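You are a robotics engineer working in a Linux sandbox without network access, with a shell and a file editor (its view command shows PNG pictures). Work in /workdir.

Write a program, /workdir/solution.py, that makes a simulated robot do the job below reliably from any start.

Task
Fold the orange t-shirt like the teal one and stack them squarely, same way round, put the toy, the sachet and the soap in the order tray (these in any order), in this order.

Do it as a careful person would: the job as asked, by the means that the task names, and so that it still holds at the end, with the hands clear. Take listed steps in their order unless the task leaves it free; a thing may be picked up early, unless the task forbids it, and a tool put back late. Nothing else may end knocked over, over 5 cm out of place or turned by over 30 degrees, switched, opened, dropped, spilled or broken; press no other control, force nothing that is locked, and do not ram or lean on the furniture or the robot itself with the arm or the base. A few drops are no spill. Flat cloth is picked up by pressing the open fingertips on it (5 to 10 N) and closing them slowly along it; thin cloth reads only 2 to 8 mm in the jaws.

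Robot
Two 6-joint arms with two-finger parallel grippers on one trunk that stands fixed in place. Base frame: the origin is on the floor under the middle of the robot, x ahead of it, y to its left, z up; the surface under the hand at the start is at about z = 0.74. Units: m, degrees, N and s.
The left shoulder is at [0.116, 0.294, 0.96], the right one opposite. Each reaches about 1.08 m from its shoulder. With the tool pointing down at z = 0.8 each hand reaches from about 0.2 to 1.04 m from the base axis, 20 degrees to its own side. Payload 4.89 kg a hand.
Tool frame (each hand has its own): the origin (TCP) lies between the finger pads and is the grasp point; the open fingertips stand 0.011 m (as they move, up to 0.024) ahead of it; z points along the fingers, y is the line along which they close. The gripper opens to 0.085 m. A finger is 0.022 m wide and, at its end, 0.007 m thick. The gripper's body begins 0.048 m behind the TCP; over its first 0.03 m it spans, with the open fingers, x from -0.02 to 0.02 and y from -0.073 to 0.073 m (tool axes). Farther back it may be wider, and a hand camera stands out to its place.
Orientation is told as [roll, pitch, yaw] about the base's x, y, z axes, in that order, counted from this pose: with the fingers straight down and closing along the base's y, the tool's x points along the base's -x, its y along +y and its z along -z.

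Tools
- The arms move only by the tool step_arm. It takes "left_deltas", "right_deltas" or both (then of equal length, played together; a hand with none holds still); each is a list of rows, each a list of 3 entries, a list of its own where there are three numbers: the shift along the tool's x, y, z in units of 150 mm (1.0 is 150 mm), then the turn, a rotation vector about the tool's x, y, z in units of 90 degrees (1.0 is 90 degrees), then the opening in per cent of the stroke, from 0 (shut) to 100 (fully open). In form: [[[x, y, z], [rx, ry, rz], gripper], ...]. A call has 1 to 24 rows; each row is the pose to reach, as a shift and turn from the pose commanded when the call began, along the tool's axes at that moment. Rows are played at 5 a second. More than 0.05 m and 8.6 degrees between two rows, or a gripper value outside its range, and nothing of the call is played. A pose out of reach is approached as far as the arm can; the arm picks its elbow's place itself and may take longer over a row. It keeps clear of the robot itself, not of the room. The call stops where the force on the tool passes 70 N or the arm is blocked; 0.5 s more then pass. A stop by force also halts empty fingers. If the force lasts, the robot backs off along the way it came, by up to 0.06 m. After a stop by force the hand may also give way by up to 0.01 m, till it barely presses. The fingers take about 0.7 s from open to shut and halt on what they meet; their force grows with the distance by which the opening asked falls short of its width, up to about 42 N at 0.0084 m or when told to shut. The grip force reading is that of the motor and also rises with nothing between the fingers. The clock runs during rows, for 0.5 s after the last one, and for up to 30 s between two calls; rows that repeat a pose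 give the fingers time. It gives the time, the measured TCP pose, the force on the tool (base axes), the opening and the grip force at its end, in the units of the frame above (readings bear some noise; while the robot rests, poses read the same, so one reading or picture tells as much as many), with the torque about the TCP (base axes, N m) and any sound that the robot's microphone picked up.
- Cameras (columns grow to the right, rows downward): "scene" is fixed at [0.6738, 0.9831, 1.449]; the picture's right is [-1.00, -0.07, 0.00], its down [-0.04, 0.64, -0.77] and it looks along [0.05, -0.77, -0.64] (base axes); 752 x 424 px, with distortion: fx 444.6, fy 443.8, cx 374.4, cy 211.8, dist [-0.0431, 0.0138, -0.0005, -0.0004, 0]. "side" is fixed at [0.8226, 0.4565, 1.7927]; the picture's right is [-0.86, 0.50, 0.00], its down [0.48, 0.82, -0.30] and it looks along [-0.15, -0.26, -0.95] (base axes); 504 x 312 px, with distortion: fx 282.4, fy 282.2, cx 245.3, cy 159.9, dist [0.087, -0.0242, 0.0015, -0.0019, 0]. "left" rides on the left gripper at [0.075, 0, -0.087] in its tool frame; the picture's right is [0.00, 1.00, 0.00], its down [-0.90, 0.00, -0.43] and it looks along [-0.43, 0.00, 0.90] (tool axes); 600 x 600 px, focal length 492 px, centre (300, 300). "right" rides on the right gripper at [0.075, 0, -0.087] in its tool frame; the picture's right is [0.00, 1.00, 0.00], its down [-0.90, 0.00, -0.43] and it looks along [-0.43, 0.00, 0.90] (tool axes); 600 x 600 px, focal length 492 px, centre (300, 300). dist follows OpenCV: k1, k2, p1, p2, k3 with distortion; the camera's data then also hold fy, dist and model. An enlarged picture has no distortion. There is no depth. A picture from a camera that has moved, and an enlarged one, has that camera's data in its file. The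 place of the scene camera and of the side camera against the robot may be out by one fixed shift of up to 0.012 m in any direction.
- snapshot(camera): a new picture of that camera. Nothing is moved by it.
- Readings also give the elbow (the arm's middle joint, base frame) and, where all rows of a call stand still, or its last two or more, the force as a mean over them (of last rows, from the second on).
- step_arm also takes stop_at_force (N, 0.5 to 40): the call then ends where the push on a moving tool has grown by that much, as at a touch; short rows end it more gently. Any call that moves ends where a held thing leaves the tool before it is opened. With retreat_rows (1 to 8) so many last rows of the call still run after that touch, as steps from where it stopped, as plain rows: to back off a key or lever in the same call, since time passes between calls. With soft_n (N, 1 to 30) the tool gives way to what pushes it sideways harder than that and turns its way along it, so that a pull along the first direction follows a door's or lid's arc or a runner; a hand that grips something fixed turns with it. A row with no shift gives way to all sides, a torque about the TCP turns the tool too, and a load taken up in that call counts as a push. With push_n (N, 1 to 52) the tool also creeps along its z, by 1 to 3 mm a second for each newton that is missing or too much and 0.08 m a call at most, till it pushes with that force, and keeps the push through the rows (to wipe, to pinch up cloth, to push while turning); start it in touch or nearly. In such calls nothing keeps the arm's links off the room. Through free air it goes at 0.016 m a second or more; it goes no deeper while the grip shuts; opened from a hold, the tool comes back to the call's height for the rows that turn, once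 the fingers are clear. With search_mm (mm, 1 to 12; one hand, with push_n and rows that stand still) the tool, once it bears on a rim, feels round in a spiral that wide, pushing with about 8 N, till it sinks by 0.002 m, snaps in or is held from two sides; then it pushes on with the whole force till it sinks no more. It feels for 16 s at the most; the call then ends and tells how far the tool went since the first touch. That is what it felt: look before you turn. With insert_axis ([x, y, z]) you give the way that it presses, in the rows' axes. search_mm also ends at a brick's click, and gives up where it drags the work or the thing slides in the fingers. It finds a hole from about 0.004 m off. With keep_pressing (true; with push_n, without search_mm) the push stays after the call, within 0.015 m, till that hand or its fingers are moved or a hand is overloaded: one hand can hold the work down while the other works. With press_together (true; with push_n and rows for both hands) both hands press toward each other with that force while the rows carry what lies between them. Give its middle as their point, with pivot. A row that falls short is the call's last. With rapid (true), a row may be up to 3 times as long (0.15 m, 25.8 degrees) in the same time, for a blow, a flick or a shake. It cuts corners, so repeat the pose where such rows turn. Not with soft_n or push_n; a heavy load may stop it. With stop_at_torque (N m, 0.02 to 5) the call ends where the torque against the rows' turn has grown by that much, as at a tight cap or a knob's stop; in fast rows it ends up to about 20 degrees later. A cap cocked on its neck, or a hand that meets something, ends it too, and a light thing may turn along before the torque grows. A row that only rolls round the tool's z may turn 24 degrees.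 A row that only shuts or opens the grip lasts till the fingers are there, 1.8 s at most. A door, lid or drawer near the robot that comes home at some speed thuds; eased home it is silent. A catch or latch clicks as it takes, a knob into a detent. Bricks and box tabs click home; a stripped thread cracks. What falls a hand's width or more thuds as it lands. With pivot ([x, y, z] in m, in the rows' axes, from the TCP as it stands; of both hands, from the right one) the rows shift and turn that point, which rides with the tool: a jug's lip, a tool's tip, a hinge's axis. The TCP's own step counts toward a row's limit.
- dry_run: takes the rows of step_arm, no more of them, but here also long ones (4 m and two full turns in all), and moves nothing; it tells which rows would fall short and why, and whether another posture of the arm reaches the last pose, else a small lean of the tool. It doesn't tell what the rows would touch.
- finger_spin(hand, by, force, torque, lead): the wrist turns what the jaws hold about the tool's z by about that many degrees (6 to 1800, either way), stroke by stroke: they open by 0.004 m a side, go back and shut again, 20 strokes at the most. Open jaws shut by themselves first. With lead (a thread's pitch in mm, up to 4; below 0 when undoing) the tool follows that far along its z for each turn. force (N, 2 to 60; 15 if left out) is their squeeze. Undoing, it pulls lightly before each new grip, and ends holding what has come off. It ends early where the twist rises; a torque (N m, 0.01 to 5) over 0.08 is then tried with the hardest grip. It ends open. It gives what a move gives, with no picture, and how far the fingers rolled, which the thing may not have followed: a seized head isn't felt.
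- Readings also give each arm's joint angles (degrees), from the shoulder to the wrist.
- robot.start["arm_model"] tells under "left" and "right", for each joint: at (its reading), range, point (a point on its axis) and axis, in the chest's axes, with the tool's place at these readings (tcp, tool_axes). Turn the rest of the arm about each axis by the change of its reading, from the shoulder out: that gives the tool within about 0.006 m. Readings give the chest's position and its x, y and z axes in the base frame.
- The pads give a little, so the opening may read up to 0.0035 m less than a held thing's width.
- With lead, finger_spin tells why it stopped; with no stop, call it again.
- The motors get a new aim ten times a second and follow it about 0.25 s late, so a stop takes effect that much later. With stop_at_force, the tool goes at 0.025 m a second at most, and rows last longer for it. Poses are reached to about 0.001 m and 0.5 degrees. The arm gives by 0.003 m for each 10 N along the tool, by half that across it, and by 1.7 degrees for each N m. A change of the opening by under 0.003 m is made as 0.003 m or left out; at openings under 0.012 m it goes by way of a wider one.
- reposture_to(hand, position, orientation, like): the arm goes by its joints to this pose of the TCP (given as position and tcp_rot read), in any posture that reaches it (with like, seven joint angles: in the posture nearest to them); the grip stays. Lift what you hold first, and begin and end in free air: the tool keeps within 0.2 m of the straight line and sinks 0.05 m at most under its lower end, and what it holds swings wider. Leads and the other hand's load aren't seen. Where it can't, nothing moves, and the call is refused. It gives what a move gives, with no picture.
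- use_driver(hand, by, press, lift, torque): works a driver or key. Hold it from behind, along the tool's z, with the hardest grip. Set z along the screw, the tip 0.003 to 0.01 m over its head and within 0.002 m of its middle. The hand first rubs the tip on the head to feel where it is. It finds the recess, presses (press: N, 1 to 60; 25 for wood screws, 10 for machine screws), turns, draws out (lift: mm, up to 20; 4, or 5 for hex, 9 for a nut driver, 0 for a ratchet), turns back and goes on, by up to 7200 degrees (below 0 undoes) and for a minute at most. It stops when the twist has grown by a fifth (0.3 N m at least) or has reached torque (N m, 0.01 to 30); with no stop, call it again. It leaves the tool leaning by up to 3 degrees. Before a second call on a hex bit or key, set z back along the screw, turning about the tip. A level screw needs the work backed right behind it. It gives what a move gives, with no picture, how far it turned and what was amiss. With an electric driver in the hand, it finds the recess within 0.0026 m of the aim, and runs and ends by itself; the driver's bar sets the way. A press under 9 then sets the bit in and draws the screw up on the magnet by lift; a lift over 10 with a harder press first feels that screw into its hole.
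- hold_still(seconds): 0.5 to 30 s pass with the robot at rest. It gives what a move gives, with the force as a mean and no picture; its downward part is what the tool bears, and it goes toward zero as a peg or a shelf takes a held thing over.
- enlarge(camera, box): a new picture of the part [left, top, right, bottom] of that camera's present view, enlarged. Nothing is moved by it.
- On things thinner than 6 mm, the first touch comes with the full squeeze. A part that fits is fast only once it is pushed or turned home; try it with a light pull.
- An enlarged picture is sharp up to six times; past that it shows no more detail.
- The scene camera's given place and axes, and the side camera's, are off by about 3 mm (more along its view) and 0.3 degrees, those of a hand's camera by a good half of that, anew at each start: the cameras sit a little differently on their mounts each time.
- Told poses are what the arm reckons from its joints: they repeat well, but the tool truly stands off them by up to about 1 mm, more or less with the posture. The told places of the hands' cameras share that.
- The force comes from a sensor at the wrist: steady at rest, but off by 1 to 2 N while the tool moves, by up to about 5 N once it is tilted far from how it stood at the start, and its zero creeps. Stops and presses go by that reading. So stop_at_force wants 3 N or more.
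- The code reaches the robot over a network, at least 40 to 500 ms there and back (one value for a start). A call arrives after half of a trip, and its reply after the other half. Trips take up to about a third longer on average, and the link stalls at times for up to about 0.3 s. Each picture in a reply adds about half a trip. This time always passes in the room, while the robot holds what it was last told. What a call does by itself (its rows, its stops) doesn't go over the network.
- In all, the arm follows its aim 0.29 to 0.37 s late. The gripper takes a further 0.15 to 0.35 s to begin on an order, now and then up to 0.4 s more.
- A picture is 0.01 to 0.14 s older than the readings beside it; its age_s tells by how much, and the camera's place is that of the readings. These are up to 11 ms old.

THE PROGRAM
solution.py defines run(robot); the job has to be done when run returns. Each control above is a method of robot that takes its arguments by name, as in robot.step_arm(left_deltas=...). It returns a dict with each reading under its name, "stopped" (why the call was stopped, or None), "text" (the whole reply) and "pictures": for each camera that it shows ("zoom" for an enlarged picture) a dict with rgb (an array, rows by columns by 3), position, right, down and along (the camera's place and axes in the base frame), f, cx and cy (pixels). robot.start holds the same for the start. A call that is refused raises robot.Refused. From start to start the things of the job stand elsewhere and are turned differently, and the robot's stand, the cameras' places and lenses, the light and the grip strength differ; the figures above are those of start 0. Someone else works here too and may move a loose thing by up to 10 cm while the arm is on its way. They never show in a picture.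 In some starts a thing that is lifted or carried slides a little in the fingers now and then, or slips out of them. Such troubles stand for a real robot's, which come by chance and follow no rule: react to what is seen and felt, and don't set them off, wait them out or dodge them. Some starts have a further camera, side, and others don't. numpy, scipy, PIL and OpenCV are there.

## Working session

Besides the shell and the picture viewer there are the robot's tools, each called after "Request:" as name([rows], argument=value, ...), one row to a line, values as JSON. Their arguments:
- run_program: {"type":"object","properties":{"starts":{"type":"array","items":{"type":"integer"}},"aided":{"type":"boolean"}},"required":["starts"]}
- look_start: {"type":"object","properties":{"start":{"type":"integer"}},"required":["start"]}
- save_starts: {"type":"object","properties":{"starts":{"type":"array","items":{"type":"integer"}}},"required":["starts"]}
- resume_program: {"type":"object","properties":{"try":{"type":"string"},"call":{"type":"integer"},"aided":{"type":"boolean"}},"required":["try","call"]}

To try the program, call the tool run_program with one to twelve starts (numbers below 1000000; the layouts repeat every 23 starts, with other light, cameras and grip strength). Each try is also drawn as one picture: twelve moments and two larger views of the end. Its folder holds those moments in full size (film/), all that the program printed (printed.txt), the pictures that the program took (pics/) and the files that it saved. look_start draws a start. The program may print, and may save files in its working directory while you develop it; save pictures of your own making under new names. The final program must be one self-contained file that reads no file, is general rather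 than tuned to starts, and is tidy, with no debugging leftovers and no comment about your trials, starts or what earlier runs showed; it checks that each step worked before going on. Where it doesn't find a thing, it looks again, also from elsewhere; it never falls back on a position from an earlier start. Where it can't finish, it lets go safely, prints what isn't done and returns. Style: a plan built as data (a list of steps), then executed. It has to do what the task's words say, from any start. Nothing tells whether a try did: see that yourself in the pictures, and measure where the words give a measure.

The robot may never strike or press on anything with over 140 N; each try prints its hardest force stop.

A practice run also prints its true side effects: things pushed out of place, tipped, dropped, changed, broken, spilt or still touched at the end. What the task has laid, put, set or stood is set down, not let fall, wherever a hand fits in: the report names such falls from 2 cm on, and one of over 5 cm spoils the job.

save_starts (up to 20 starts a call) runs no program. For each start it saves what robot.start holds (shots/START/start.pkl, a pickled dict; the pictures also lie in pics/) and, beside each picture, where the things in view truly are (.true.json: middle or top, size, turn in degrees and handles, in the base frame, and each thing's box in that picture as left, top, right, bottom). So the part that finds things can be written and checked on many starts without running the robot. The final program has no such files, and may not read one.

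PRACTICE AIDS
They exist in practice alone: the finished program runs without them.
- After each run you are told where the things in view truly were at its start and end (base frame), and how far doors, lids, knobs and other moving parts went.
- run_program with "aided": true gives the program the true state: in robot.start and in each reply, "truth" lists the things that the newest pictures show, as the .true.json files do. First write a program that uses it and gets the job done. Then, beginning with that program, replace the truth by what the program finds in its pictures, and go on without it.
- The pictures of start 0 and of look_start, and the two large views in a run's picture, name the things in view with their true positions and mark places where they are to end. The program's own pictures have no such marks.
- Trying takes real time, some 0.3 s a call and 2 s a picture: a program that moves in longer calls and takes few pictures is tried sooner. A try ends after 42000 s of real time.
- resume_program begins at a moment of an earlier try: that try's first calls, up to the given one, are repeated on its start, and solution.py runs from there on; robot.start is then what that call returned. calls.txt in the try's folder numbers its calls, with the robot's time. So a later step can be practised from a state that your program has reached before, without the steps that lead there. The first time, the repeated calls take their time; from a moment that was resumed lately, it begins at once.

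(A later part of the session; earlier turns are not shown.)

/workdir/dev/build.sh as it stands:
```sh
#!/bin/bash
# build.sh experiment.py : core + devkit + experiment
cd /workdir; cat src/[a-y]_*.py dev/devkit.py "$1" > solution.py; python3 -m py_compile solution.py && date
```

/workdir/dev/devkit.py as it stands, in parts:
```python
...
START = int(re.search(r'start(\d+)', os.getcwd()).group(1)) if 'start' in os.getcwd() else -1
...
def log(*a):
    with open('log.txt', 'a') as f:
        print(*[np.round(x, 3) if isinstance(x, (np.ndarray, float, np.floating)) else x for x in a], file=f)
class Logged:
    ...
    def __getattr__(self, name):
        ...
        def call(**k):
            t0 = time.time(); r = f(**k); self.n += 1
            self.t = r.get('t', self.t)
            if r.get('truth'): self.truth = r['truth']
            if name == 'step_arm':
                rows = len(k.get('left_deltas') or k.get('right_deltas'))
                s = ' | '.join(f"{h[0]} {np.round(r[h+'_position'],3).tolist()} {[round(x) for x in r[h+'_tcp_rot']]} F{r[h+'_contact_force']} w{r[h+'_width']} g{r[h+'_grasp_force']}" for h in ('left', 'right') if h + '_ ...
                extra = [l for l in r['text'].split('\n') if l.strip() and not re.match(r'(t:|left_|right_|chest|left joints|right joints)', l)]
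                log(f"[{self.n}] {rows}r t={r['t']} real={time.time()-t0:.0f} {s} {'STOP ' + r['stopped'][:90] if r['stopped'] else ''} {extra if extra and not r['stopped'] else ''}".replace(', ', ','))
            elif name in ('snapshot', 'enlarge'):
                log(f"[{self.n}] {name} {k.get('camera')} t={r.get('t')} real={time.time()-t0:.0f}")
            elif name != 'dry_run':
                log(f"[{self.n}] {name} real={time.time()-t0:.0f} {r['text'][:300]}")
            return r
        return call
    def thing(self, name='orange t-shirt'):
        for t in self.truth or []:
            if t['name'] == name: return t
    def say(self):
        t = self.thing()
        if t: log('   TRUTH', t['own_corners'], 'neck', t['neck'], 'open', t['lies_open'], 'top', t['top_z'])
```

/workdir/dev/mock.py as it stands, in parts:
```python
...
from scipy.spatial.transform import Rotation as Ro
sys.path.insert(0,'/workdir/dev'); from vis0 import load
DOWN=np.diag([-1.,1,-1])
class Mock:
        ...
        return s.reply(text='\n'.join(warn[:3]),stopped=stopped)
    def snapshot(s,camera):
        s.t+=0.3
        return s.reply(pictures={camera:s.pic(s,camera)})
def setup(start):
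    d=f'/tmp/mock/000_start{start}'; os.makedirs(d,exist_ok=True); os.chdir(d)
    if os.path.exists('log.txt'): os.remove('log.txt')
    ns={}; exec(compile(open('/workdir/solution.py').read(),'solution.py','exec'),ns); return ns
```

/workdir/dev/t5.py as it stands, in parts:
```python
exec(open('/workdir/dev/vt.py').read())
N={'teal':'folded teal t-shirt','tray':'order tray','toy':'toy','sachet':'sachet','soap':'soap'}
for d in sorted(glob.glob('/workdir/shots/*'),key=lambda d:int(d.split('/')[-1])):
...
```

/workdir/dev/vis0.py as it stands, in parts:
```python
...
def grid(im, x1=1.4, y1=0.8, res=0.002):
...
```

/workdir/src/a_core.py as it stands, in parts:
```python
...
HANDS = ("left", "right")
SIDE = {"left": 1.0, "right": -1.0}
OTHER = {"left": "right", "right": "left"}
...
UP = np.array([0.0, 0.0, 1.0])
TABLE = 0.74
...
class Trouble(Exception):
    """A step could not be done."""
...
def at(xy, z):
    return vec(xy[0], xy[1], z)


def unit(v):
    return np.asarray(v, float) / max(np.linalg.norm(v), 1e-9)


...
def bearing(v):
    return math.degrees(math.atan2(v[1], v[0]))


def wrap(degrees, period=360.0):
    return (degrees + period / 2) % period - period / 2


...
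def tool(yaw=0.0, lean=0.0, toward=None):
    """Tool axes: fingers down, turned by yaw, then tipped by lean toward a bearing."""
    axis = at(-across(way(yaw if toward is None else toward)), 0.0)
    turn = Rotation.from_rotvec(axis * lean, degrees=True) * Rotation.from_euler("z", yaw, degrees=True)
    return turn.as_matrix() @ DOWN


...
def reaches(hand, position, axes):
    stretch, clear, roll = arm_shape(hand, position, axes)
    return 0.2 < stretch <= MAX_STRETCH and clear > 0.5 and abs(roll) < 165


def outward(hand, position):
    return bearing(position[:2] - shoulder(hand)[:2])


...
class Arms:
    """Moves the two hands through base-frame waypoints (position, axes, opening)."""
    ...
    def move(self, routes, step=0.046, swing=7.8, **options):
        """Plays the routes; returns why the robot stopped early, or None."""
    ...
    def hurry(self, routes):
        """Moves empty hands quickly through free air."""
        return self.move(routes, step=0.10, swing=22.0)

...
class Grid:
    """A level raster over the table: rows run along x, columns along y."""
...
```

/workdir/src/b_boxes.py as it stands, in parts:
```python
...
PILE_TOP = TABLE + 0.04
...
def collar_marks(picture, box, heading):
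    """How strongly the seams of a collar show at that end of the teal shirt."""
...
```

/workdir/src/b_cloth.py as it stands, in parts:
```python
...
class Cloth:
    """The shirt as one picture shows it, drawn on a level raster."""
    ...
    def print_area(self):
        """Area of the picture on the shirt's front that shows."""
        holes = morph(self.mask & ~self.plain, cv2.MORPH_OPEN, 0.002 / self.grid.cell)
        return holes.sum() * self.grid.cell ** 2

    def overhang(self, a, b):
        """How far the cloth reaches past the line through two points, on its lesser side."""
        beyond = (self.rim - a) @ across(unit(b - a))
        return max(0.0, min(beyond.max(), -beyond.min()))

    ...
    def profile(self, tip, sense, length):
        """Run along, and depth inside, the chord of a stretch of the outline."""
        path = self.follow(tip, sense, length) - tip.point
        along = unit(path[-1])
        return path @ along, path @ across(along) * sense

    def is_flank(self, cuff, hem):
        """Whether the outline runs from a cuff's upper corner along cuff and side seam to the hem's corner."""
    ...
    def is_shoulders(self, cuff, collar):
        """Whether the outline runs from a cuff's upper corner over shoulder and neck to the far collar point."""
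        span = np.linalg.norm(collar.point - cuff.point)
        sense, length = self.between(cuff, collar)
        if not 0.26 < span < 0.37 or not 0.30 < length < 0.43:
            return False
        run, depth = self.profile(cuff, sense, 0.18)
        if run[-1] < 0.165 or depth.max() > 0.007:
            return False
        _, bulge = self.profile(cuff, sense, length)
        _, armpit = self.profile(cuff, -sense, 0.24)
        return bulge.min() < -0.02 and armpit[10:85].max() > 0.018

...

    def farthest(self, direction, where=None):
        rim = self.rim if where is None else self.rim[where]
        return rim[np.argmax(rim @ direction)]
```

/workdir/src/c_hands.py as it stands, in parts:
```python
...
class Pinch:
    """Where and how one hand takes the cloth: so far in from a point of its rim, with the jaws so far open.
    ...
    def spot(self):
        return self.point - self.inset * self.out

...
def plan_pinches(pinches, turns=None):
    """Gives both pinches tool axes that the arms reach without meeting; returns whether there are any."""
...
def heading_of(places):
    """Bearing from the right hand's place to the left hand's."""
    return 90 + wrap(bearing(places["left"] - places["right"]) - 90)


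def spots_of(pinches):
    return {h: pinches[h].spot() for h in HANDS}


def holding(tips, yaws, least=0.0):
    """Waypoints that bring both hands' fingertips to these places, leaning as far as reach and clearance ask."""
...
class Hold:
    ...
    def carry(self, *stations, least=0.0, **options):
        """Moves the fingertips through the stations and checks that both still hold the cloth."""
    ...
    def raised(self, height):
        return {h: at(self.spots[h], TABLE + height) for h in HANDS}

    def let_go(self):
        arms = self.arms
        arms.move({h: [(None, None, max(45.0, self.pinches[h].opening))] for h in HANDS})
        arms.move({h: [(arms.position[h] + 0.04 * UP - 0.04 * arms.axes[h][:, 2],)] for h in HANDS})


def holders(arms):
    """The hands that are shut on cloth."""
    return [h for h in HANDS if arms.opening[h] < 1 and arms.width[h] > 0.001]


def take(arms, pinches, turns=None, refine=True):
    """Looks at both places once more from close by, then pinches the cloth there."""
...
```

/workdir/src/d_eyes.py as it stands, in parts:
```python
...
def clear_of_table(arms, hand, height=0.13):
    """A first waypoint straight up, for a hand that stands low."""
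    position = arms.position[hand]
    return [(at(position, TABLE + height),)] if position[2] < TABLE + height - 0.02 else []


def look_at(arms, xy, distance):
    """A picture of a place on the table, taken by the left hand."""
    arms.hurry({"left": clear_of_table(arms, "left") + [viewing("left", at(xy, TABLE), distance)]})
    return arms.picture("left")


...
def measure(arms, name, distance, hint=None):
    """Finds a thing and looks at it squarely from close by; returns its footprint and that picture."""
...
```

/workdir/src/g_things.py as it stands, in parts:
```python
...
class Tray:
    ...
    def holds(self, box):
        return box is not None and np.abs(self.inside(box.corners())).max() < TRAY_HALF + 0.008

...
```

```bash
cd /workdir; python3 - <<'E'
s=open('src/b_cloth.py').read()
s=s.replace('''        return bulge.min() < -0.02 and armpit[10:85].max() > 0.018''','''        _, neck = self.profile(collar, -sense, 0.115)
        return bulge.min() < -0.02 and armpit[10:85].max() > 0.018 and neck.max() > 0.0075''')
s=s.replace('''    def farthest(self, direction, where=None):
        rim = self.rim if where is None else self.rim[where]
        return rim[np.argmax(rim @ direction)]
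''','''    def farthest(self, direction):
        return self.rim[np.argmax(self.rim @ direction)]

    def middle(self):
        return (self.rim.min(0) + self.rim.max(0)) / 2
''')
open('src/b_cloth.py','w').write(s)
E
cat > src/e_open.py <<'E'


# ---------------------------------------------------------------- opening the shirt

# The shirt's pattern: how far its points lie from the middle line, and how far from the hem.
LENGTH = 0.45
HEM_HALF, CUFF_HALF = 0.173, 0.264
CUFF_RUN, SHOULDER_RUN = 0.345, 0.428
FOLD_HALF = 0.1075
WORK = Grid((0.15, -0.85), (1.3, 0.35), 0.001)


class Frame:
    """Axes on the table: the run goes along the shirt toward its collar, the reach across it away from the robot."""

    def __init__(self, origin, along, out):
        self.origin, self.along, self.out = origin, along, out

    def place(self, run, reach):
        return self.origin + run * self.along + reach * self.out

    def read(self, points):
        return (points - self.origin) @ self.along, (points - self.origin) @ self.out


def look_at_shirt(job, height=0.003):
    """The whole shirt as the right hand sees it from high up."""
    arms, aim = job.arms, vec(min(job.near + 0.05, 0.62), job.left - 0.28)
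    others = [aim + vec(0.0, -0.3), aim + vec(-0.12, 0.15)]
    for _ in range(4):
        position = at(aim, TABLE + 0.59)
        arms.hurry({"right": clear_of_table(arms, "right") + [(position, tool(), 100)],
                    "left": clear_of_table(arms, "left") + [(vec(job.near + 0.03, job.left + 0.18, 1.08), tool(), 100)]})
        cloth = Cloth(arms.picture("right"), WORK, TABLE + height)
        if cloth.area < 0.008:
            aim = others.pop(0) if others else aim
        elif cloth.area > 0.05 and abs(cloth.middle()[1] - aim[1]) > 0.09 and -0.6 < cloth.middle()[1] < 0.0:
            aim = vec(aim[0], cloth.middle()[1])
        else:
            break
    if cloth.area < 0.008:
        raise Trouble("the orange shirt is nowhere to be seen")
    log("LOOK area", cloth.area, "print", cloth.print_area() * 1e4)
    return cloth


def look_at_heap(job, cloth):
    """A closer look, for a shirt that lies in a heap."""
    tips = at(cloth.middle() - vec(0.02, 0.0), TABLE + 0.29)
    axes = next((axes for axes in (tool(0.0, lean, outward("right", tips)) for lean in np.arange(0.0, 40.0, 2.5))
                 if reaches("right", tips, axes)), None)
    if axes is None:
        return cloth
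    job.arms.hurry({"right": [(tips + 0.02 * UP, axes, 100)], "left": [(vec(0.55, 0.42, 1.08),)]})
    closer = Cloth(job.arms.picture("right"), WORK, TABLE + 0.003)
    return closer if closer.area > 0.6 * cloth.area else cloth


def lay_down_anyhow(job):
    """Lowers whatever the hands hold to the table and lets go."""
    arms = job.arms
    hands = holders(arms)
    if len(hands) == 1:
        free = OTHER[hands[0]]
        arms.hurry({free: [(arms.position[free] + 0.05 * UP, None, 100),
                           (vec(job.near + 0.05, -0.18 + 0.47 * SIDE[free], 1.1), tool())]})
    if hands:
        span = np.linalg.norm(arms.position["left"] - arms.position["right"]) if len(hands) == 2 else 0.0
        yaws = {h: bearing(-arms.axes[h][:2, 0]) for h in HANDS}
        route = {h: [(arms.position[h] + 0.05 * UP,)] for h in hands}
        for x, height in ((job.near + 0.03, 0.42), (min(job.near + 0.38, 0.93), 0.02)):
            tips = bar(vec(x, job.left - 0.28), height, 90, span)
            tips.update({h: at(vec(0.5, 0.7 * SIDE[h]), 1.1) for h in HANDS if h not in hands})
            for h, pose in holding(tips, yaws).items():
                if h in hands:
                    route[h].append(pose)
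        arms.move(route, swing=14)
    arms.move({h: [(None, None, max(60.0, arms.opening[h]))] for h in HANDS})
    arms.move({h: [(arms.position[h] + 0.05 * UP,)] for h in HANDS})
    job.released = []


def just_released(job, *tips):
    return sum(any(np.linalg.norm(tip.point - place) < 0.06 for place in job.released) for tip in tips)


def keeps_face(cloth, left, right):
    """Whether the same face stays up when the cloth is dragged away from the robot by these two points."""
    return (cloth.grid.xy[cloth.mask].mean(0) - right) @ across(left - right) > 0


def front_is_up(cloth):
    """The picture on the front shows unless the cloth lies doubled over it."""
    return cloth.print_area() > 0.5e-4 or cloth.area < 0.125


def flank_holds(job, cloth, tips):
    """Cuff and hem corner of one side, dealt out to the hands so that the shirt comes to lie on its front."""
    flanks = [(a, b) for a, b in itertools.permutations(tips, 2) if cloth.area > FLANK_AREA
              and min(a.quality, b.quality) > 0.15 and just_released(job, a, b) < 2 and cloth.is_flank(a, b)]
    for cuff, hem in sorted(flanks, key=lambda pair: -pair[0].quality - pair[1].quality):
        hand = "left" if keeps_face(cloth, cuff.point, hem.point) != front_is_up(cloth) else "right"
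        yield "flank", {hand: cuff, OTHER[hand]: hem}, hand


def shoulder_holds(job, cloth, tips):
    """A cuff and the far collar point, dealt out so that the same face stays up."""
    pairs = [(a, b) for a, b in itertools.permutations(tips, 2) if just_released(job, a, b) < 2 and cloth.is_shoulders(a, b)]
    for cuff, collar in sorted(pairs, key=lambda pair: -pair[0].quality - pair[1].quality):
        for keep in (True, False):
            hand = "left" if keeps_face(cloth, cuff.point, collar.point) == keep else "right"
            yield "shoulders", {hand: cuff, OTHER[hand]: collar}, hand


def corner_holds(job, cloth, tips):
    """Any two corners: the crisper, the farther apart and the more on one side of the cloth, the better."""
    def merit(pair):
        a, b = pair
        return (sum(min(t.quality, 0.45) / 0.45 for t in pair) + 5 * min(np.linalg.norm(a.point - b.point), 0.3)
                - 40 * cloth.area * cloth.overhang(a.point, b.point) - (0.0, 0.1, 1.0)[just_released(job, a, b)]
                - abs(wrap(bearing(a.point - b.point) - 90)) / 600 - (a.point[0] + b.point[0]) / 4)

    pairs = [(a, b) for a, b in itertools.permutations(tips, 2) if np.linalg.norm(a.point - b.point) > 0.14]
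    for left, right in sorted(pairs, key=merit, reverse=True):
        yield "corners", {"left": left, "right": right}, None


def choose_hold(job, cloth):
    """The most useful pair of corners that both hands can take."""
    tips = [tip for tip in cloth.tips() if tip.point[0] > job.edge]
    log("tips", [(np.round(t.point, 3).tolist(), round(t.angle), round(float(t.quality), 2)) for t in tips])
    for kind, corners, cuff in itertools.chain(*(holds(job, cloth, tips) for holds in (flank_holds, shoulder_holds, corner_holds))):
        pinches = {h: Pinch(corners[h].point, corners[h].out, 0.015, 40.0) for h in HANDS}
        heading = heading_of(spots_of(pinches))
        if abs(heading - 90) > 120:
            continue
        turns = {h: 90 - heading if kind == "flank" else wrap(90 * SIDE[h] - bearing(pinches[h].out)) for h in HANDS}
        if plan_pinches(pinches, turns):
            log("HOLD", kind, cuff, [p.point.round(3).tolist() for p in pinches.values()], [round(p.yaw) for p in pinches.values()])
            return kind, pinches, turns, cuff
    raise Trouble("no two corners of the shirt can be reached")


def spread(job, hold, kind):
    """Lifts the shirt, draws it taut between the hands and lays it out away from the robot."""
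    depth = 0.45 if kind == "shoulders" else 0.42
    y = job.left - (0.25 if kind == "shoulders" else 0.30)
    end = vec(min(job.near + depth + 0.01, 0.97), y)
    start = vec(max(end[0] - depth - 0.05, job.edge), y)
    hold.carry(hold.raised(0.08), bar(start, depth, 90, max(hold.span - 0.02, 0.2)), swing=14)
    hold.carry(bar(start, depth, 90, 0.6), stop_at_force=3.5)
    span = np.linalg.norm(np.subtract(*(job.arms.position[h] + GRIP_DEPTH * job.arms.axes[h][:, 2] for h in HANDS))) - 0.015
    log("taut", span)
    hold.carry(bar(start + vec(0.01, 0.0), depth - 0.02, 90, span), bar((start + end) / 2, depth / 2, 90, span), bar(end, 0.011, 90, span))
    hold.let_go()
    job.released = [tips[:2] for tips in bar(end, 0.0, 90, span).values()]


def drape(job, hold, cuff):
    """Lays the shirt out by one side and brings that side back over it, which makes the first fold."""
    hem, sense = OTHER[cuff], SIDE[cuff]
    out = way(-5 - 5 * sense)
    frame = Frame(vec(0.0, 0.0), sense * across(out), out)
    corners = [frame.place(*point) for point in ((0, 0), (LENGTH, -0.16), (0, -FOLD_HALF - HEM_HALF), (CUFF_RUN, -FOLD_HALF - CUFF_HALF))]
    frame.origin = vec(job.near - min(c[0] for c in corners), job.left - max(c[1] for c in corners))
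    run = {hem: 0.006, cuff: CUFF_RUN}
    flap = {hem: HEM_HALF - FOLD_HALF - 0.011, cuff: CUFF_HALF - FOLD_HALF - 0.015}
    flat = {h: frame.place(run[h], flap[h]) for h in HANDS}
    drag = -across(unit(flat["left"] - flat["right"]))

    def dragged(back, height):
        return {h: at(flat[h] - back * drag, TABLE + height) for h in HANDS}

    def folded(part, height):
        return {h: at(frame.place(run[h], -part * flap[h]), TABLE + 0.014 + height * flap[h]) for h in HANDS}

    hold.carry(hold.raised(0.08), dragged(0.53, 0.50), swing=14)
    job.arms.picture("scene")
    hold.carry(dragged(0.30, 0.33), dragged(0.075, 0.16))
    job.arms.picture("scene")
    hold.carry(folded(0.0, 0.85), folded(0.55, 0.55), folded(0.9, 0.18), folded(1.0, 0.0), step=0.035)
    hold.let_go()
    job.released = [tips[:2] for tips in folded(1.0, 0.0).values()]
    job.frame = frame


def open_shirt(job):
    """Takes the shirt by ever better corners till it lies on its front with its far side folded in."""
    cloth = look_at_shirt(job)
    for _ in range(ROUNDS):
        kind, pinches, turns, cuff = choose_hold(job, look_at_heap(job, cloth) if cloth.area < 0.055 else cloth)
        job.frame = None
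        try:
            hold = take(job.arms, pinches, turns)
            if kind == "flank":
                drape(job, hold, cuff)
            else:
                spread(job, hold, kind)
        except Trouble as trouble:
            log("TROUBLE", trouble)
            lay_down_anyhow(job)
        cloth = job.cloth = look_at_shirt(job)
        if job.frame and lies_ready(job, cloth):
            return
    raise Trouble("the shirt does not come to lie flat")
E
cat > src/f_fold.py <<'E'


# ---------------------------------------------------------------- folding and stacking

def along_far_fold(cloth, frame):
    """The frame set on the far fold and the hem as they lie, and how far that fold strays from a straight line."""
    run, _ = frame.read(cloth.rim)
    origin, along, stray = cloth.side(frame.origin, frame.along, frame.out, run.min() + 0.05, run.max() - 0.07)
    frame = Frame(origin, along, across(along) * np.sign(across(along) @ frame.out))
    run, reach = frame.read(cloth.rim)
    frame.origin = frame.place(np.median(run[(run < run.min() + 0.06) & (reach < -0.04) & (reach > -0.18)]), 0.0)
    return frame, stray


def lies_ready(job, cloth):
    """Whether the shirt lies on its front, straight, with the far side folded in as far as it should be."""
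    try:
        frame, stray = along_far_fold(cloth, job.frame)
    except Trouble:
        return False
    neck = cloth.neck(frame.along)
    cuff = frame.read(cloth.farthest(-frame.out))
    hem = frame.read(cloth.farthest(-frame.out - frame.along))
    log("READY stray", stray, "neck", None if neck is None else np.array(frame.read(neck)), "cuff", np.array(cuff), "hem", np.array(hem),
        "moved", np.array(job.frame.read(frame.origin)), "turn", wrap(bearing(frame.along) - bearing(job.frame.along)))
    if neck is None or cloth.print_area() > 2e-4:
        return False
    length, middle = frame.read(neck)
    job.frame, job.middle, job.length = frame, -middle, length
    return (stray < 0.03 and abs(length - LENGTH) < 0.04 and abs(-middle - FOLD_HALF) < 0.035
            and abs(middle - cuff[1] - CUFF_HALF) < 0.04)


def fold_over(hold, goals, rests, radii):
    """Carries both pinches in arches to their goals and lets them go there."""
    stations = [{h: at(hold.spots[h] + part * (goals[h] - hold.spots[h]),
                       TABLE + 0.004 + part * rests[h] + 0.85 * radii[h] * math.sin(math.pi * part)) for h in HANDS}
                for part in (0.04, 0.15, 0.32, 0.5, 0.68, 0.85, 1.0)]
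    hold.carry(*stations, step=0.04)
    hold.let_go()


def deal(pinches):
    """Gives two pinches to the hands in a way that they can take them."""
    a, b = pinches
    for left, right in sorted(((a, b), (b, a)), key=lambda pair: (pair[1].point - pair[0].point) @ way(105)):
        if plan_pinches({"left": left, "right": right}):
            return {"left": left, "right": right}
    raise Trouble("the corners of the shirt cannot be reached")


def corner_pinch(cloth, direction, inset, opening):
    """A pinch at the corner that stands out most in a direction."""
    point = cloth.farthest(direction)
    tip = min(cloth.tips(), key=lambda t: np.linalg.norm(t.point - point))
    if np.linalg.norm(tip.point - point) < 0.015:
        return Pinch(tip.point, tip.out, inset, opening)
    return Pinch(point, unit(direction), inset, opening)


def fold_near_side(job):
    """Folds the near sleeve and side in, so that the shirt is as wide as the teal one."""
    cloth, frame = job.cloth, job.frame
    line = -np.clip(2 * job.middle, 0.205, 0.222) - 0.002
    pinches = deal([corner_pinch(cloth, way_out, 0.015, 40.0) for way_out in (-frame.out + 0.2 * frame.along, -frame.out - frame.along)])
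    hold = take(job.arms, pinches)
    places = {h: frame.read(hold.spots[h]) for h in HANDS}
    fold_over(hold, {h: frame.place(run, 2 * line - reach) for h, (run, reach) in places.items()},
              {h: 0.018 if run > LENGTH / 2 else 0.009 for h, (run, _) in places.items()},
              {h: line - reach for h, (_, reach) in places.items()})
    job.cloth = cloth = look_at_shirt(job, 0.008)
    job.frame, stray = along_far_fold(cloth, frame)
    origin, along, near_stray = cloth.side(job.frame.origin, job.frame.along, -job.frame.out, 0.03, LENGTH - 0.06)
    widths = [-job.frame.read(origin + run * along)[1] for run in (0.0, SHOULDER_RUN)]
    log("STRIP want", -line, "widths", np.array(widths), "stray", stray, near_stray, "length", job.frame.read(cloth.rim)[0].max())
    job.widths = widths


def end_pinches(cloth, frame, end, edge, inset, opening, height=0.0015):
    """Pinches at the two corners of one end of a strip."""
    if not edge:
        pinches = []
        for side in (frame.out, -frame.out):
            pinches.append(Pinch(cloth.farthest(end + side), unit(end + side), inset, opening))
        return pinches
    _, reach = frame.read(cloth.rim)
    pinches = []
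    for side in (frame.out, -frame.out):
        lane = np.abs(reach - frame.read(cloth.farthest(end + side) - 0.022 * side)[1]) < 0.011
        rim = cloth.rim[lane]
        outer = rim[rim @ end > (rim @ end).max() - 0.02]
        pinches.append(Pinch(outer.mean(0), end, inset, opening, True, height))
    return pinches


def fold_in_half(job):
    """Folds one end of the strip onto the other."""
    cloth, frame = job.cloth, job.frame
    length = frame.read(cloth.rim)[0].max()
    end = -frame.along if FOLD_END == "hem" else frame.along
    size = (0.012, 45.0, 0.0025) if HALF_EDGE else (0.018, 58.0)
    hold = take(job.arms, deal(end_pinches(cloth, frame, end, HALF_EDGE, *size)), refine=False)
    line = (length - (0.022 if CARRY_END == "open" else 0.034)) / 2
    goals = {}
    for h in HANDS:
        run, reach = frame.read(hold.spots[h])
        ratio = job.widths[1] / job.widths[0]
        goals[h] = frame.place(2 * line - run, reach * (ratio if FOLD_END == "hem" else 1 / ratio))
    fold_over(hold, goals, {h: 0.014 for h in HANDS}, {h: line - 0.015 for h in HANDS})
    job.cloth = cloth = look_at_shirt(job, 0.012)
    run, reach = frame.read(cloth.rim)
    log("PACKET run", run.min(), run.max(), "reach", reach.min(), reach.max(), "line", line, "area", cloth.area)
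    job.collar = -end


def find_pile(job):
    """Measures where the teal shirt lies and which way its collar points."""
    box, picture = measure(job.arms, "teal", 0.5, job.pile.centre if job.pile else None)
    job.heading = max((box.yaw + turn for turn in (0, 90, 180, 270)),
                      key=lambda heading: collar_marks(picture, box, heading) + 0.005 * math.cos(math.radians(heading)))
    job.pile = box
    log("PILE", box.centre, job.heading)


def stack(job):
    """Takes the packet by one end and lays it on the pile, collar up."""
    cloth, frame = job.cloth, job.frame
    find_pile(job)
    job.arms.hurry({"left": [(vec(job.near + 0.03, job.left + 0.18, 1.08), tool(), 100)]})
    run, reach = frame.read(cloth.rim)
    sides = [cloth.side(frame.origin, frame.along, side, run.min() + 0.04, run.max() - 0.05) for side in (frame.out, -frame.out)]
    along = unit(sides[0][1] + sides[1][1])
    frame = Frame((sides[0][0] + sides[1][0]) / 2, along, across(along) * np.sign(across(along) @ frame.out))
    run, _ = frame.read(cloth.rim)
    centre, length = frame.place((run.min() + run.max()) / 2, 0.0), run.max() - run.min()
    sense = 1.0 if CARRY_END == "open" else -1.0
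    end, ahead = along * np.sign(along @ job.collar) * sense, way(job.heading) * sense
    turned_over = -1.0 if FOLD_END == "hem" else 1.0
    size = (0.016, 55.0, 0.003) if CARRY_EDGE else (0.021, 78.0)
    pinches = end_pinches(cloth, frame, end, CARRY_EDGE, *size)
    goals = [job.pile.centre + ((p.spot() - centre) @ end) * ahead + turned_over * ((p.spot() - centre) @ across(end)) * across(ahead) for p in pinches]
    order = sorted(range(2), key=lambda k: -goals[k][1])
    pinches, goals = ({h: both[k] for h, k in zip(HANDS, order)} for both in (pinches, goals))
    turn = heading_of(goals) - heading_of(spots_of(pinches))
    if not plan_pinches(pinches, {h: turn for h in HANDS}):
        raise Trouble("the corners of the folded shirt cannot be reached")
    log("STACK", [p.point.round(3).tolist() for p in pinches.values()], [round(p.yaw) for p in pinches.values()], "turn", turn, "length", length)
    hold = take(job.arms, pinches, refine=False)
    hang = (hold.centre - centre) @ end + length / 2
    middle, top = sum(goals.values()) / 2, PILE_TOP - TABLE
    lifted, over = hold.centre - 0.75 * hang * end, middle - (hang + 0.01) * ahead
    hold.carry(bar(hold.centre - 0.01 * end, 0.05, hold.heading, hold.span), bar(hold.centre - 0.3 * hang * end, 0.7 * hang, hold.heading, hold.span),
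               bar(lifted, hang + 0.03, hold.heading, hold.span), step=0.04)
    job.arms.picture("scene")
    hold.carry(*(bar(lifted + part * (over - lifted), hang + top + 0.035, hold.heading + part * turn, hold.span) for part in (0.15, 0.4, 0.65, 0.85, 1.0)), step=0.04)
    job.arms.picture("scene")
    hold.carry(*(bar(middle - back * ahead, top + height, hold.heading + turn, hold.span) for back, height in
                 ((hang - 0.01, hang), (0.45 * hang, 0.58 * hang), (0.12 * hang, 0.25 * hang), (0.0, 0.008))), step=0.03, least=CARRY_LEAN)
    job.arms.picture("scene")
    hold.let_go()
    job.arms.hurry({"right": [(job.arms.position["right"] + 0.06 * UP,), (vec(job.near + 0.05, -0.3, 1.1), tool(), 100)],
                    "left": [(job.arms.position["left"] + 0.06 * UP,), (job.arms.position["left"] + 0.12 * UP,)]})
    picture = look_at(job.arms, job.pile.centre, 0.5)
    cloth = Cloth(picture, Grid(job.pile.centre - 0.25, job.pile.centre + 0.25, 0.001), PILE_TOP + 0.01)
    run, reach = Frame(job.pile.centre, way(job.heading), across(way(job.heading))).read(cloth.rim)
    log("STACKED run", run.min(), run.max(), "reach", reach.min(), reach.max(), "area", cloth.area)
E
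cat > dev/e5.py <<'E'
ROUNDS = 5
FLANK_AREA = 0.10 if START in (0, 1) else 0.121
FOLD_END, HALF_EDGE, CARRY_END, CARRY_EDGE = [
    ('hem', 0, 'fold', 0), ('hem', 1, 'fold', 0), ('collar', 1, 'open', 0), ('collar', 0, 'fold', 0),
    ('hem', 1, 'open', 0), ('collar', 1, 'fold', 0), ('hem', 0, 'fold', 0), ('collar', 0, 'open', 0),
    ('hem', 0, 'open', 0), ('hem', 1, 'fold', 0), ('collar', 1, 'open', 0), ('hem', 1, 'open', 1)][START % 12]
CARRY_LEAN = 0.0

class Job:
    def __init__(self, robot):
        self.R = Logged(robot); self.arms = Arms(self.R); self.seen = {}; self.tray = self.pile = self.frame = None; self.released = []

def run(robot):
    J = Job(robot); A = J.arms
    global JOB; JOB = J
    try:
        A.hurry({'right': [(vec(0.5, -0.3, 1.15), tool(), 100)]})
        find_pile(J)
        side = J.pile.corners()[:, 0].min()
        J.edge, J.near, J.left = side - 0.03, max(side - 0.005, 0.42), min(J.pile.corners()[:, 1].min() - 0.06, 0.12)
        log('near', J.near, 'left', J.left)
        for step in (open_shirt, fold_near_side, fold_in_half, stack):
            log('STEP', step.__name__)
            step(J)
        print('done')
    except Trouble as e:
        log('TROUBLE', e); print(e)
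    except Exception:
        log(traceback.format_exc()); print('EXC')
E
python3 - <<'E'
s=open('/workdir/dev/devkit.py').read()
s=s.replace('''log(f"[{self.n}] {name} {k.get('camera')} t={r.get('t')} real={time.time()-t0:.0f}")''','''log(f"[{self.n}] {name} {k.get('camera')} t={r.get('t')} real={time.time()-t0:.0f}")
                if k.get('camera') == 'scene' or r['right_position'][2] > 1.25: self.say()''')
open('/workdir/dev/devkit.py','w').write(s)
E
dev/build.sh dev/e5.py
cat > dev/m5.py <<'E'
# whole pipeline on a kinematic mock with drawn pictures
import sys; sys.path.insert(0,'/workdir/dev')
from mock import *
import cv2
def camera(m,h):
    a=m.a[h]; n=lambda v:np.array(v)/np.linalg.norm(v)
    return dict(position=m.p[h]+a@np.array([0.075,0,-0.087]),right=a@np.array([0,1.,0]),down=a@n([-.9,0,-.43]),along=a@n([-.43,0,.9]),f=492.,cx=300.,cy=300.,rgb=np.full((600,600,3),170,np.uint8))
def draw(ns,p,poly,z,col):
    poly=np.vstack([np.linspace(a,b,8,endpoint=False) for a,b in zip(poly,np.roll(poly,-1,0))])
    u,v,d=ns['project'](p,np.c_[poly,np.full(len(poly),z)]); k=d>0.02
    if k.sum()>2: cv2.fillPoly(p['rgb'],[np.clip(np.c_[u,v][k]*8,-1e5,1e5).astype(np.int32)],col,cv2.LINE_AA,3)
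half=[(0.43,0),(0.436,0.035),(0.45,0.056),(0.40,0.17),(0.345,0.264),(0.252,0.218),(0.265,0.178),(0,0.173)]
def shirt(far=1,near=1):
    def side(f): return half if f else half[:3]+[(0.428,0.1075),(0,0.1075)]
    return np.array(side(far)+[(t,-l) for t,l in side(near)[:0:-1]])
def main(st):
    ns=setup(st); S=dict(poly=None,stage='heap')
    way,across,vec=ns['way'],ns['across'],ns['vec']
    def wrapf(name,after):
        f=ns[name]
        def g(*a,**k):
            r=f(*a,**k); after(*a); return r
        ns[name]=g
    def put(P,o,a,n): S['poly']=o+P[:,:1]*a+P[:,1:]*n
    def after_spread(J,hold,kind):
        L,R=J.released
        if kind=='corners':
            a=way(90); put(shirt(0,1)*[1,1],L-0.45*a-0.056*way(0),a,way(0)); S['stage']='r1'
            P=np.array(half[:3]+[(0,0.056)]+[(t,-l) for t,l in half[:0:-1]]); put(P,L-0.45*a-0.056*way(0),a,way(0))
        else:
            a=way(18); n=way(108); put(shirt(),L-0.335*a-0.25*n,a,n); S['stage']='r2'
    wrapf('spread',after_spread)
    def after_drape(J,hold,cuff): f=J.frame; S['f']=(f.origin-0.1075*f.out,f.along,f.out); put(shirt(0,1),*S['f']); S['stage']='d'
    wrapf('drape',after_drape)
    def after_fold(*a):
        if S['stage']=='d': put(shirt(0,0),*S['f']); S['stage']='strip'
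        else:
            P=shirt(0,0); P[:,0]=np.maximum(P[:,0],0.214)
            if ns['FOLD_END']!='hem': P[:,0]=0.428-P[:,0]
            put(P,*S['f']); S['stage']='packet'
    wrapf('fold_over',after_fold)
    def pic(m,cam):
        if cam=='scene': return {}
        p=camera(m,cam); th={t['name']:t for t in m.start['truth']}
        def rect(t,l,w,yaw):
            c=np.array(t.get('centre',t.get('top'))[:2]); a=way(yaw)*l/2; b=across(way(yaw))*w/2; return np.array([c+a+b,c+a-b,c-a-b,c-a+b])
        t=th['folded teal t-shirt']; draw(ns,p,rect(t,.23,.205,t['yaw']+90),0.771,(40,130,130))
        if S['poly'] is None:
            c=np.array(th['orange t-shirt']['centre'][:2]); S['poly']=c+np.array([(0.1,0.1),(0.05,-0.02),(-0.02,-0.1),(-0.1,-0.05),(-0.05,0.08)])
        if S['stage']=='packet' and cam=='left' and m.t>S.get('tp',1e9)+8 and m.p['left'][2]>1: draw(ns,p,rect(t,.23,.205,t['yaw']+90),0.79,(200,100,40))
        if S['stage']=='packet': S.setdefault('tp',m.t)
        draw(ns,p,S['poly'],0.743,(200,100,40))
        if S['stage'] in('r1','r2'): c=S['poly'].mean(0); draw(ns,p,c+0.02*np.array([(1,1),(1,-1),(-1,-1),(-1,1)]),0.743,(230,230,230))
        return p
    m=Mock(st,pic,ns); ns['run'](m)
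    L=[l for l in open('log.txt') if not l.startswith(('DRY','   TR'))]
    if len(sys.argv)==2: print(''.join(l[:230].rstrip()+'\n' for l in L if 'snapshot' not in l))
    else:
        for l in L:
            if l.startswith(('STEP',)): print(l.split()[1],end='; ')
            if 'REACH' in l or 'GAP' in l: print('\n  ',l[:12],l[l.rfind("['"):].strip()[:120])
            if l.startswith(('TROUBLE','HOLD')) or 'Error' in l or 'File' in l: print(l.strip()[:70],end='; ')
        print('\n==',st,round(m.t))
for st in map(int,sys.argv[1:]): main(st)
E
time python3 dev/m5.py 0
```

```text
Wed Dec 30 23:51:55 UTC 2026
done
[1] 4r t=1.6 real=0 r [0.5,-0.3,1.15] [0,0,0] F[0,0,0] w0.085 g0
[2] 3r t=3.0 real=0 l [0.704,0.336,1.178] [0,16,-7] F[0,0,0] w0.085 g0
[4] 2r t=4.5 real=0 l [0.593,0.448,1.129] [0,25,3] F[0,0,0] w0.085 g0
PILE [0.56  0.447] 3.038
near 0.436 left 0.12
STEP open_shirt
[6] 3r t=6.2 real=0 l [0.466,0.3,1.08] [0,0,0] F[0,0,0] w0.085 g0 | r [0.486,-0.16,1.33] [0,0,0] F[0,0,0] w0.085 g0
LOOK area 0.023 print 0.0
[8] 4r t=8.1 real=0 l [0.55,0.42,1.08] [0,0,0] F[0,0,0] w0.085 g0 | r [0.586,0.026,1.05] [0,0,0] F[0,0,0] w0.085 g0
tips [([0.507, -0.024], 101, 0.86), ([0.586, -0.073], 101, 0.86), ([0.703, 0.124], 62, 1.0), ([0.556, 0.105], 117, 0.45)]
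HOLD corners None [[0.703, 0.124], [0.507, -0.024]] [-141, 17]
[10] 8r t=10.8 real=0 l [0.691,0.115,0.835] [0,0,-141] F[0,0,0] w0.034 g0 | r [0.521,-0.02,0.835] [0,0,17] F[0,0,0] w0.034 g0
[13] 4r t=13.0 real=0 l [0.691,0.113,0.765] [0,0,-141] F[0,0,0] w0.004 g0 | r [0.52,-0.02,0.765] [0,0,17] F[0,0,0] w0.004 g0
[14] 13r t=16.4 real=0 l [0.411,-0.08,1.184] [0,0,-90] F[0,0,0] w0.004 g0 | r [0.411,-0.28,1.184] [0,0,90] F[0,0,0] w0.004 g0
[15] 5r t=18.2 real=0 l [0.411,0.08,1.184] [0,0,-90] F[0,0,0] w0.004 g0 | r [0.411,-0.44,1.184] [0,0,90] F[0,0,0] w0.004 g0 STOP force
taut 0.505
[16] 15r t=22.0 real=0 l [0.866,0.072,0.775] [0,0,-90] F[0,0,0] w0.004 g0 | r [0.866,-0.432,0.775] [0,0,90] F[0,0,0] w0.004 g0
[17] 1r t=23.0 real=0 l [0.866,0.072,0.775] [0,0,-90] F[0,0,0] w0.0382 g0 | r [0.866,-0.432,0.775] [0,0,90] F[0,0,0] w0.0382 g0
[18] 2r t=24.2 real=0 l [0.866,0.072,0.855] [0,0,-90] F[0,0,0] w0.0382 g0 | r [0.866,-0.432,0.855] [0,0,90] F[0,0,0] w0.0382 g0
[19] 7r t=26.4 real=0 l [0.466,0.3,1.08] [0,0,0] F[0,0,0] w0.085 g0 | r [0.486,-0.16,1.33] [0,0,0] F[0,0,0] w0.085 g0
LOOK area 0.109 print 17.69
tips [([0.594, -0.125], 100, 0.88), ([0.639, -0.377], 92, 1.0), ([0.865, -0.377], 90, 1.0), ([0.866, 0.07], 56, 1.0), ([0.755, 0.073], 123, 0.29), ([0.547, -0.032], 92, 1.0)]
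HOLD flank right [[0.547, -0.032], [0.639, -0.377]] [-16, 47]
[21] 7r t=28.9 real=0 l [0.562,-0.036,0.835] [0,0,-16] F[0,0,0] w0.034 g0 | r [0.649,-0.366,0.835] [0,0,47] F[0,0,0] w0.034 g0
[24] 4r t=31.1 real=0 l [0.562,-0.036,0.765] [0,0,-16] F[0,0,0] w0.004 g0 | r [0.649,-0.366,0.765] [0,0,47] F[0,0,0] w0.004 g0
[25] 13r t=34.5 real=0 l [0.349,-0.018,1.264] [0,0,-16] F[0,0,0] w0.004 g0 | r [0.436,-0.357,1.264] [0,0,47] F[0,0,0] w0.004 g0
[27] 14r t=38.4 real=0 l [0.79,0.095,0.924] [0,0,-16] F[0,0,0] w0.004 g0 | r [0.877,-0.244,0.924] [0,0,47] F[0,0,0] w0.004 g0
[29] 10r t=41.5 real=0 l [0.753,0.114,0.778] [0,0,-45] F[0,0,0] w0.004 g0 | r [0.666,-0.225,0.778] [0,0,18] F[0,0,0] w0.004 g0
[30] 1r t=42.5 real=0 l [0.753,0.114,0.778] [0,0,-45] F[0,0,0] w0.0382 g0 | r [0.666,-0.225,0.778] [0,0,18] F[0,0,0] w0.0382 g0
[31] 2r t=43.7 real=0 l [0.753,0.114,0.858] [0,0,-45] F[0,0,0] w0.0382 g0 | r [0.666,-0.225,0.858] [0,0,18] F[0,0,0] w0.0382 g0
[32] 6r t=45.7 real=0 l [0.466,0.3,1.08] [0,0,0] F[0,0,0] w0.085 g0 | r [0.486,-0.16,1.33] [0,0,0] F[0,0,0] w0.085 g0
LOOK area 0.131 print 0.0
READY stray 0.0 neck [ 0.45  -0.107] cuff [ 0.344 -0.37 ] hem [ 0.002 -0.279] moved [-0.001  0.   ] turn 0.0
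STEP fold_near_side
[34] 6r t=48.0 real=0 l [0.54,0.109,0.835] [0,0,-44] F[0,0,0] w0.034 g0 | r [0.453,-0.22,0.835] [0,0,18] F[0,0,0] w0.034 g0
[37] 4r t=50.2 real=0 l [0.538,0.109,0.765] [0,0,-44] F[0,0,0] w0.004 g0 | r [0.452,-0.219,0.765] [0,0,18] F[0,0,0] w0.004 g0
[38] 13r t=53.6 real=0 l [0.644,0.109,0.777] [0,0,-14] F[0,0,0] w0.004 g0 | r [0.731,-0.219,0.786] [0,0,48] F[0,0,0] w0.004 g0
[39] 1r t=54.6 real=0 l [0.644,0.109,0.777] [0,0,-14] F[0,0,0] w0.0382 g0 | r [0.731,-0.219,0.786] [0,0,48] F[0,0,0] w0.0382 g0
[40] 2r t=55.8 real=0 l [0.644,0.109,0.857] [0,0,-14] F[0,0,0] w0.0382 g0 | r [0.731,-0.219,0.866] [0,0,48] F[0,0,0] w0.0382 g0
[41] 6r t=57.8 real=0 l [0.466,0.3,1.08] [0,0,0] F[0,0,0] w0.085 g0 | r [0.486,-0.16,1.33] [0,0,0] F[0,0,0] w0.085 g0
LOOK area 0.093 print 0.0
STRIP want 0.217 widths [0.213 0.213] stray 0.0 0.0 length 0.447
STEP fold_in_half
[43] 7r t=60.3 real=0 l [0.604,0.108,0.834] [0,-10,-45] F[0,0,0] w0.0493 g0 | r [0.791,0.106,0.833] [0,0,45] F[0,0,0] w0.0493 g0
[46] 4r t=62.5 real=0 l [0.604,0.108,0.764] [0,-10,-45] F[0,0,0] w0.004 g0 | r [0.791,0.106,0.763] [0,0,45] F[0,0,0] w0.004 g0
[47] 16r t=66.5 real=0 l [0.603,-0.277,0.782] [-1,-12,-45] F[0,0,0] w0.004 g0 | r [0.791,-0.281,0.782] [0,0,45] F[0,0,0] w0.004 g0
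[48] 1r t=67.5 real=0 l [0.603,-0.277,0.782] [-1,-12,-45] F[0,0,0] w0.0493 g0 | r [0.791,-0.281,0.782] [0,0,45] F[0,0,0] w0.0493 g0
[49] 2r t=68.7 real=0 l [0.598,-0.27,0.861] [-1,-12,-45] F[0,0,0] w0.0493 g0 | r [0.791,-0.281,0.862] [0,0,45] F[0,0,0] w0.0493 g0
[50] 7r t=70.9 real=0 l [0.466,0.3,1.08] [0,0,0] F[0,0,0] w0.085 g0 | r [0.486,-0.16,1.33] [0,0,0] F[0,0,0] w0.085 g0
LOOK area 0.047 print 0.0
PACKET run 0.212 0.446 reach -0.214 -0.002 line 0.207 area 0.047
STEP stack
[52] 3r t=72.6 real=0 l [0.59,0.449,1.129] [0,25,3] F[0,0,0] w0.085 g0
PILE [0.561 0.447] 3.141
[54] 3r t=74.3 real=0 l [0.466,0.3,1.08] [0,0,0] F[0,0,0] w0.085 g0
STACK [[0.593, -0.094], [0.802, -0.095]] [-30, 45] turn -86.353 length 0.234
[55] 7r t=76.5 real=0 l [0.605,-0.108,0.83] [0,-10,-30] F[0,0,0] w0.0663 g0 | r [0.787,-0.11,0.829] [0,0,45] F[0,0,0] w0.0663 g0
[58] 4r t=78.7 real=0 l [0.605,-0.108,0.76] [0,-10,-30] F[0,0,0] w0.004 g0 | r [0.787,-0.11,0.759] [0,0,45] F[0,0,0] w0.004 g0
[59] 9r t=81.3 real=0 l [0.604,-0.268,1.011] [-4,-11,-30] F[0,0,0] w0.004 g0 | r [0.787,-0.273,1.011] [0,0,45] F[0,0,0] w0.004 g0
[61] 23r t=87.0 real=0 l [0.682,0.544,1.056] [0,0,-116] F[0,0,0] w0.004 g0 | r [0.684,0.354,1.052] [36,1,-41] F[0,0,0] w0.004 g0
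[63] 13r t=90.7 real=0 l [0.455,0.531,0.812] [0,0,-116] F[0,0,0] w0.004 g0 | r [0.466,0.352,0.812] [0,0,-41] F[0,0,0] w0.004 g0
[65] 1r t=92.0 real=0 l [0.455,0.531,0.812] [0,0,-116] F[0,0,0] w0.0663 g0 | r [0.466,0.352,0.812] [0,0,-41] F[0,0,0] w0.0663 g0
[66] 2r t=93.2 real=0 l [0.455,0.531,0.892] [0,0,-116] F[0,0,0] w0.0663 g0 | r [0.466,0.352,0.892] [0,0,-41] F[0,0,0] w0.0663 g0
[67] 8r t=95.6 real=0 l [0.455,0.531,1.012] [0,0,-116] F[0,0,0] w0.0663 g0 | r [0.486,-0.3,1.1] [0,0,0] F[0,0,0] w0.085 g0
[68] 6r t=97.6 real=0 l [0.59,0.449,1.129] [0,25,3] F[0,0,0] w0.085 g0
STACKED run -0.116 0.115 reach -0.103 0.103 area 0.048

real	0m4.943s
user	0m4.548s
sys	0m0.649s
```

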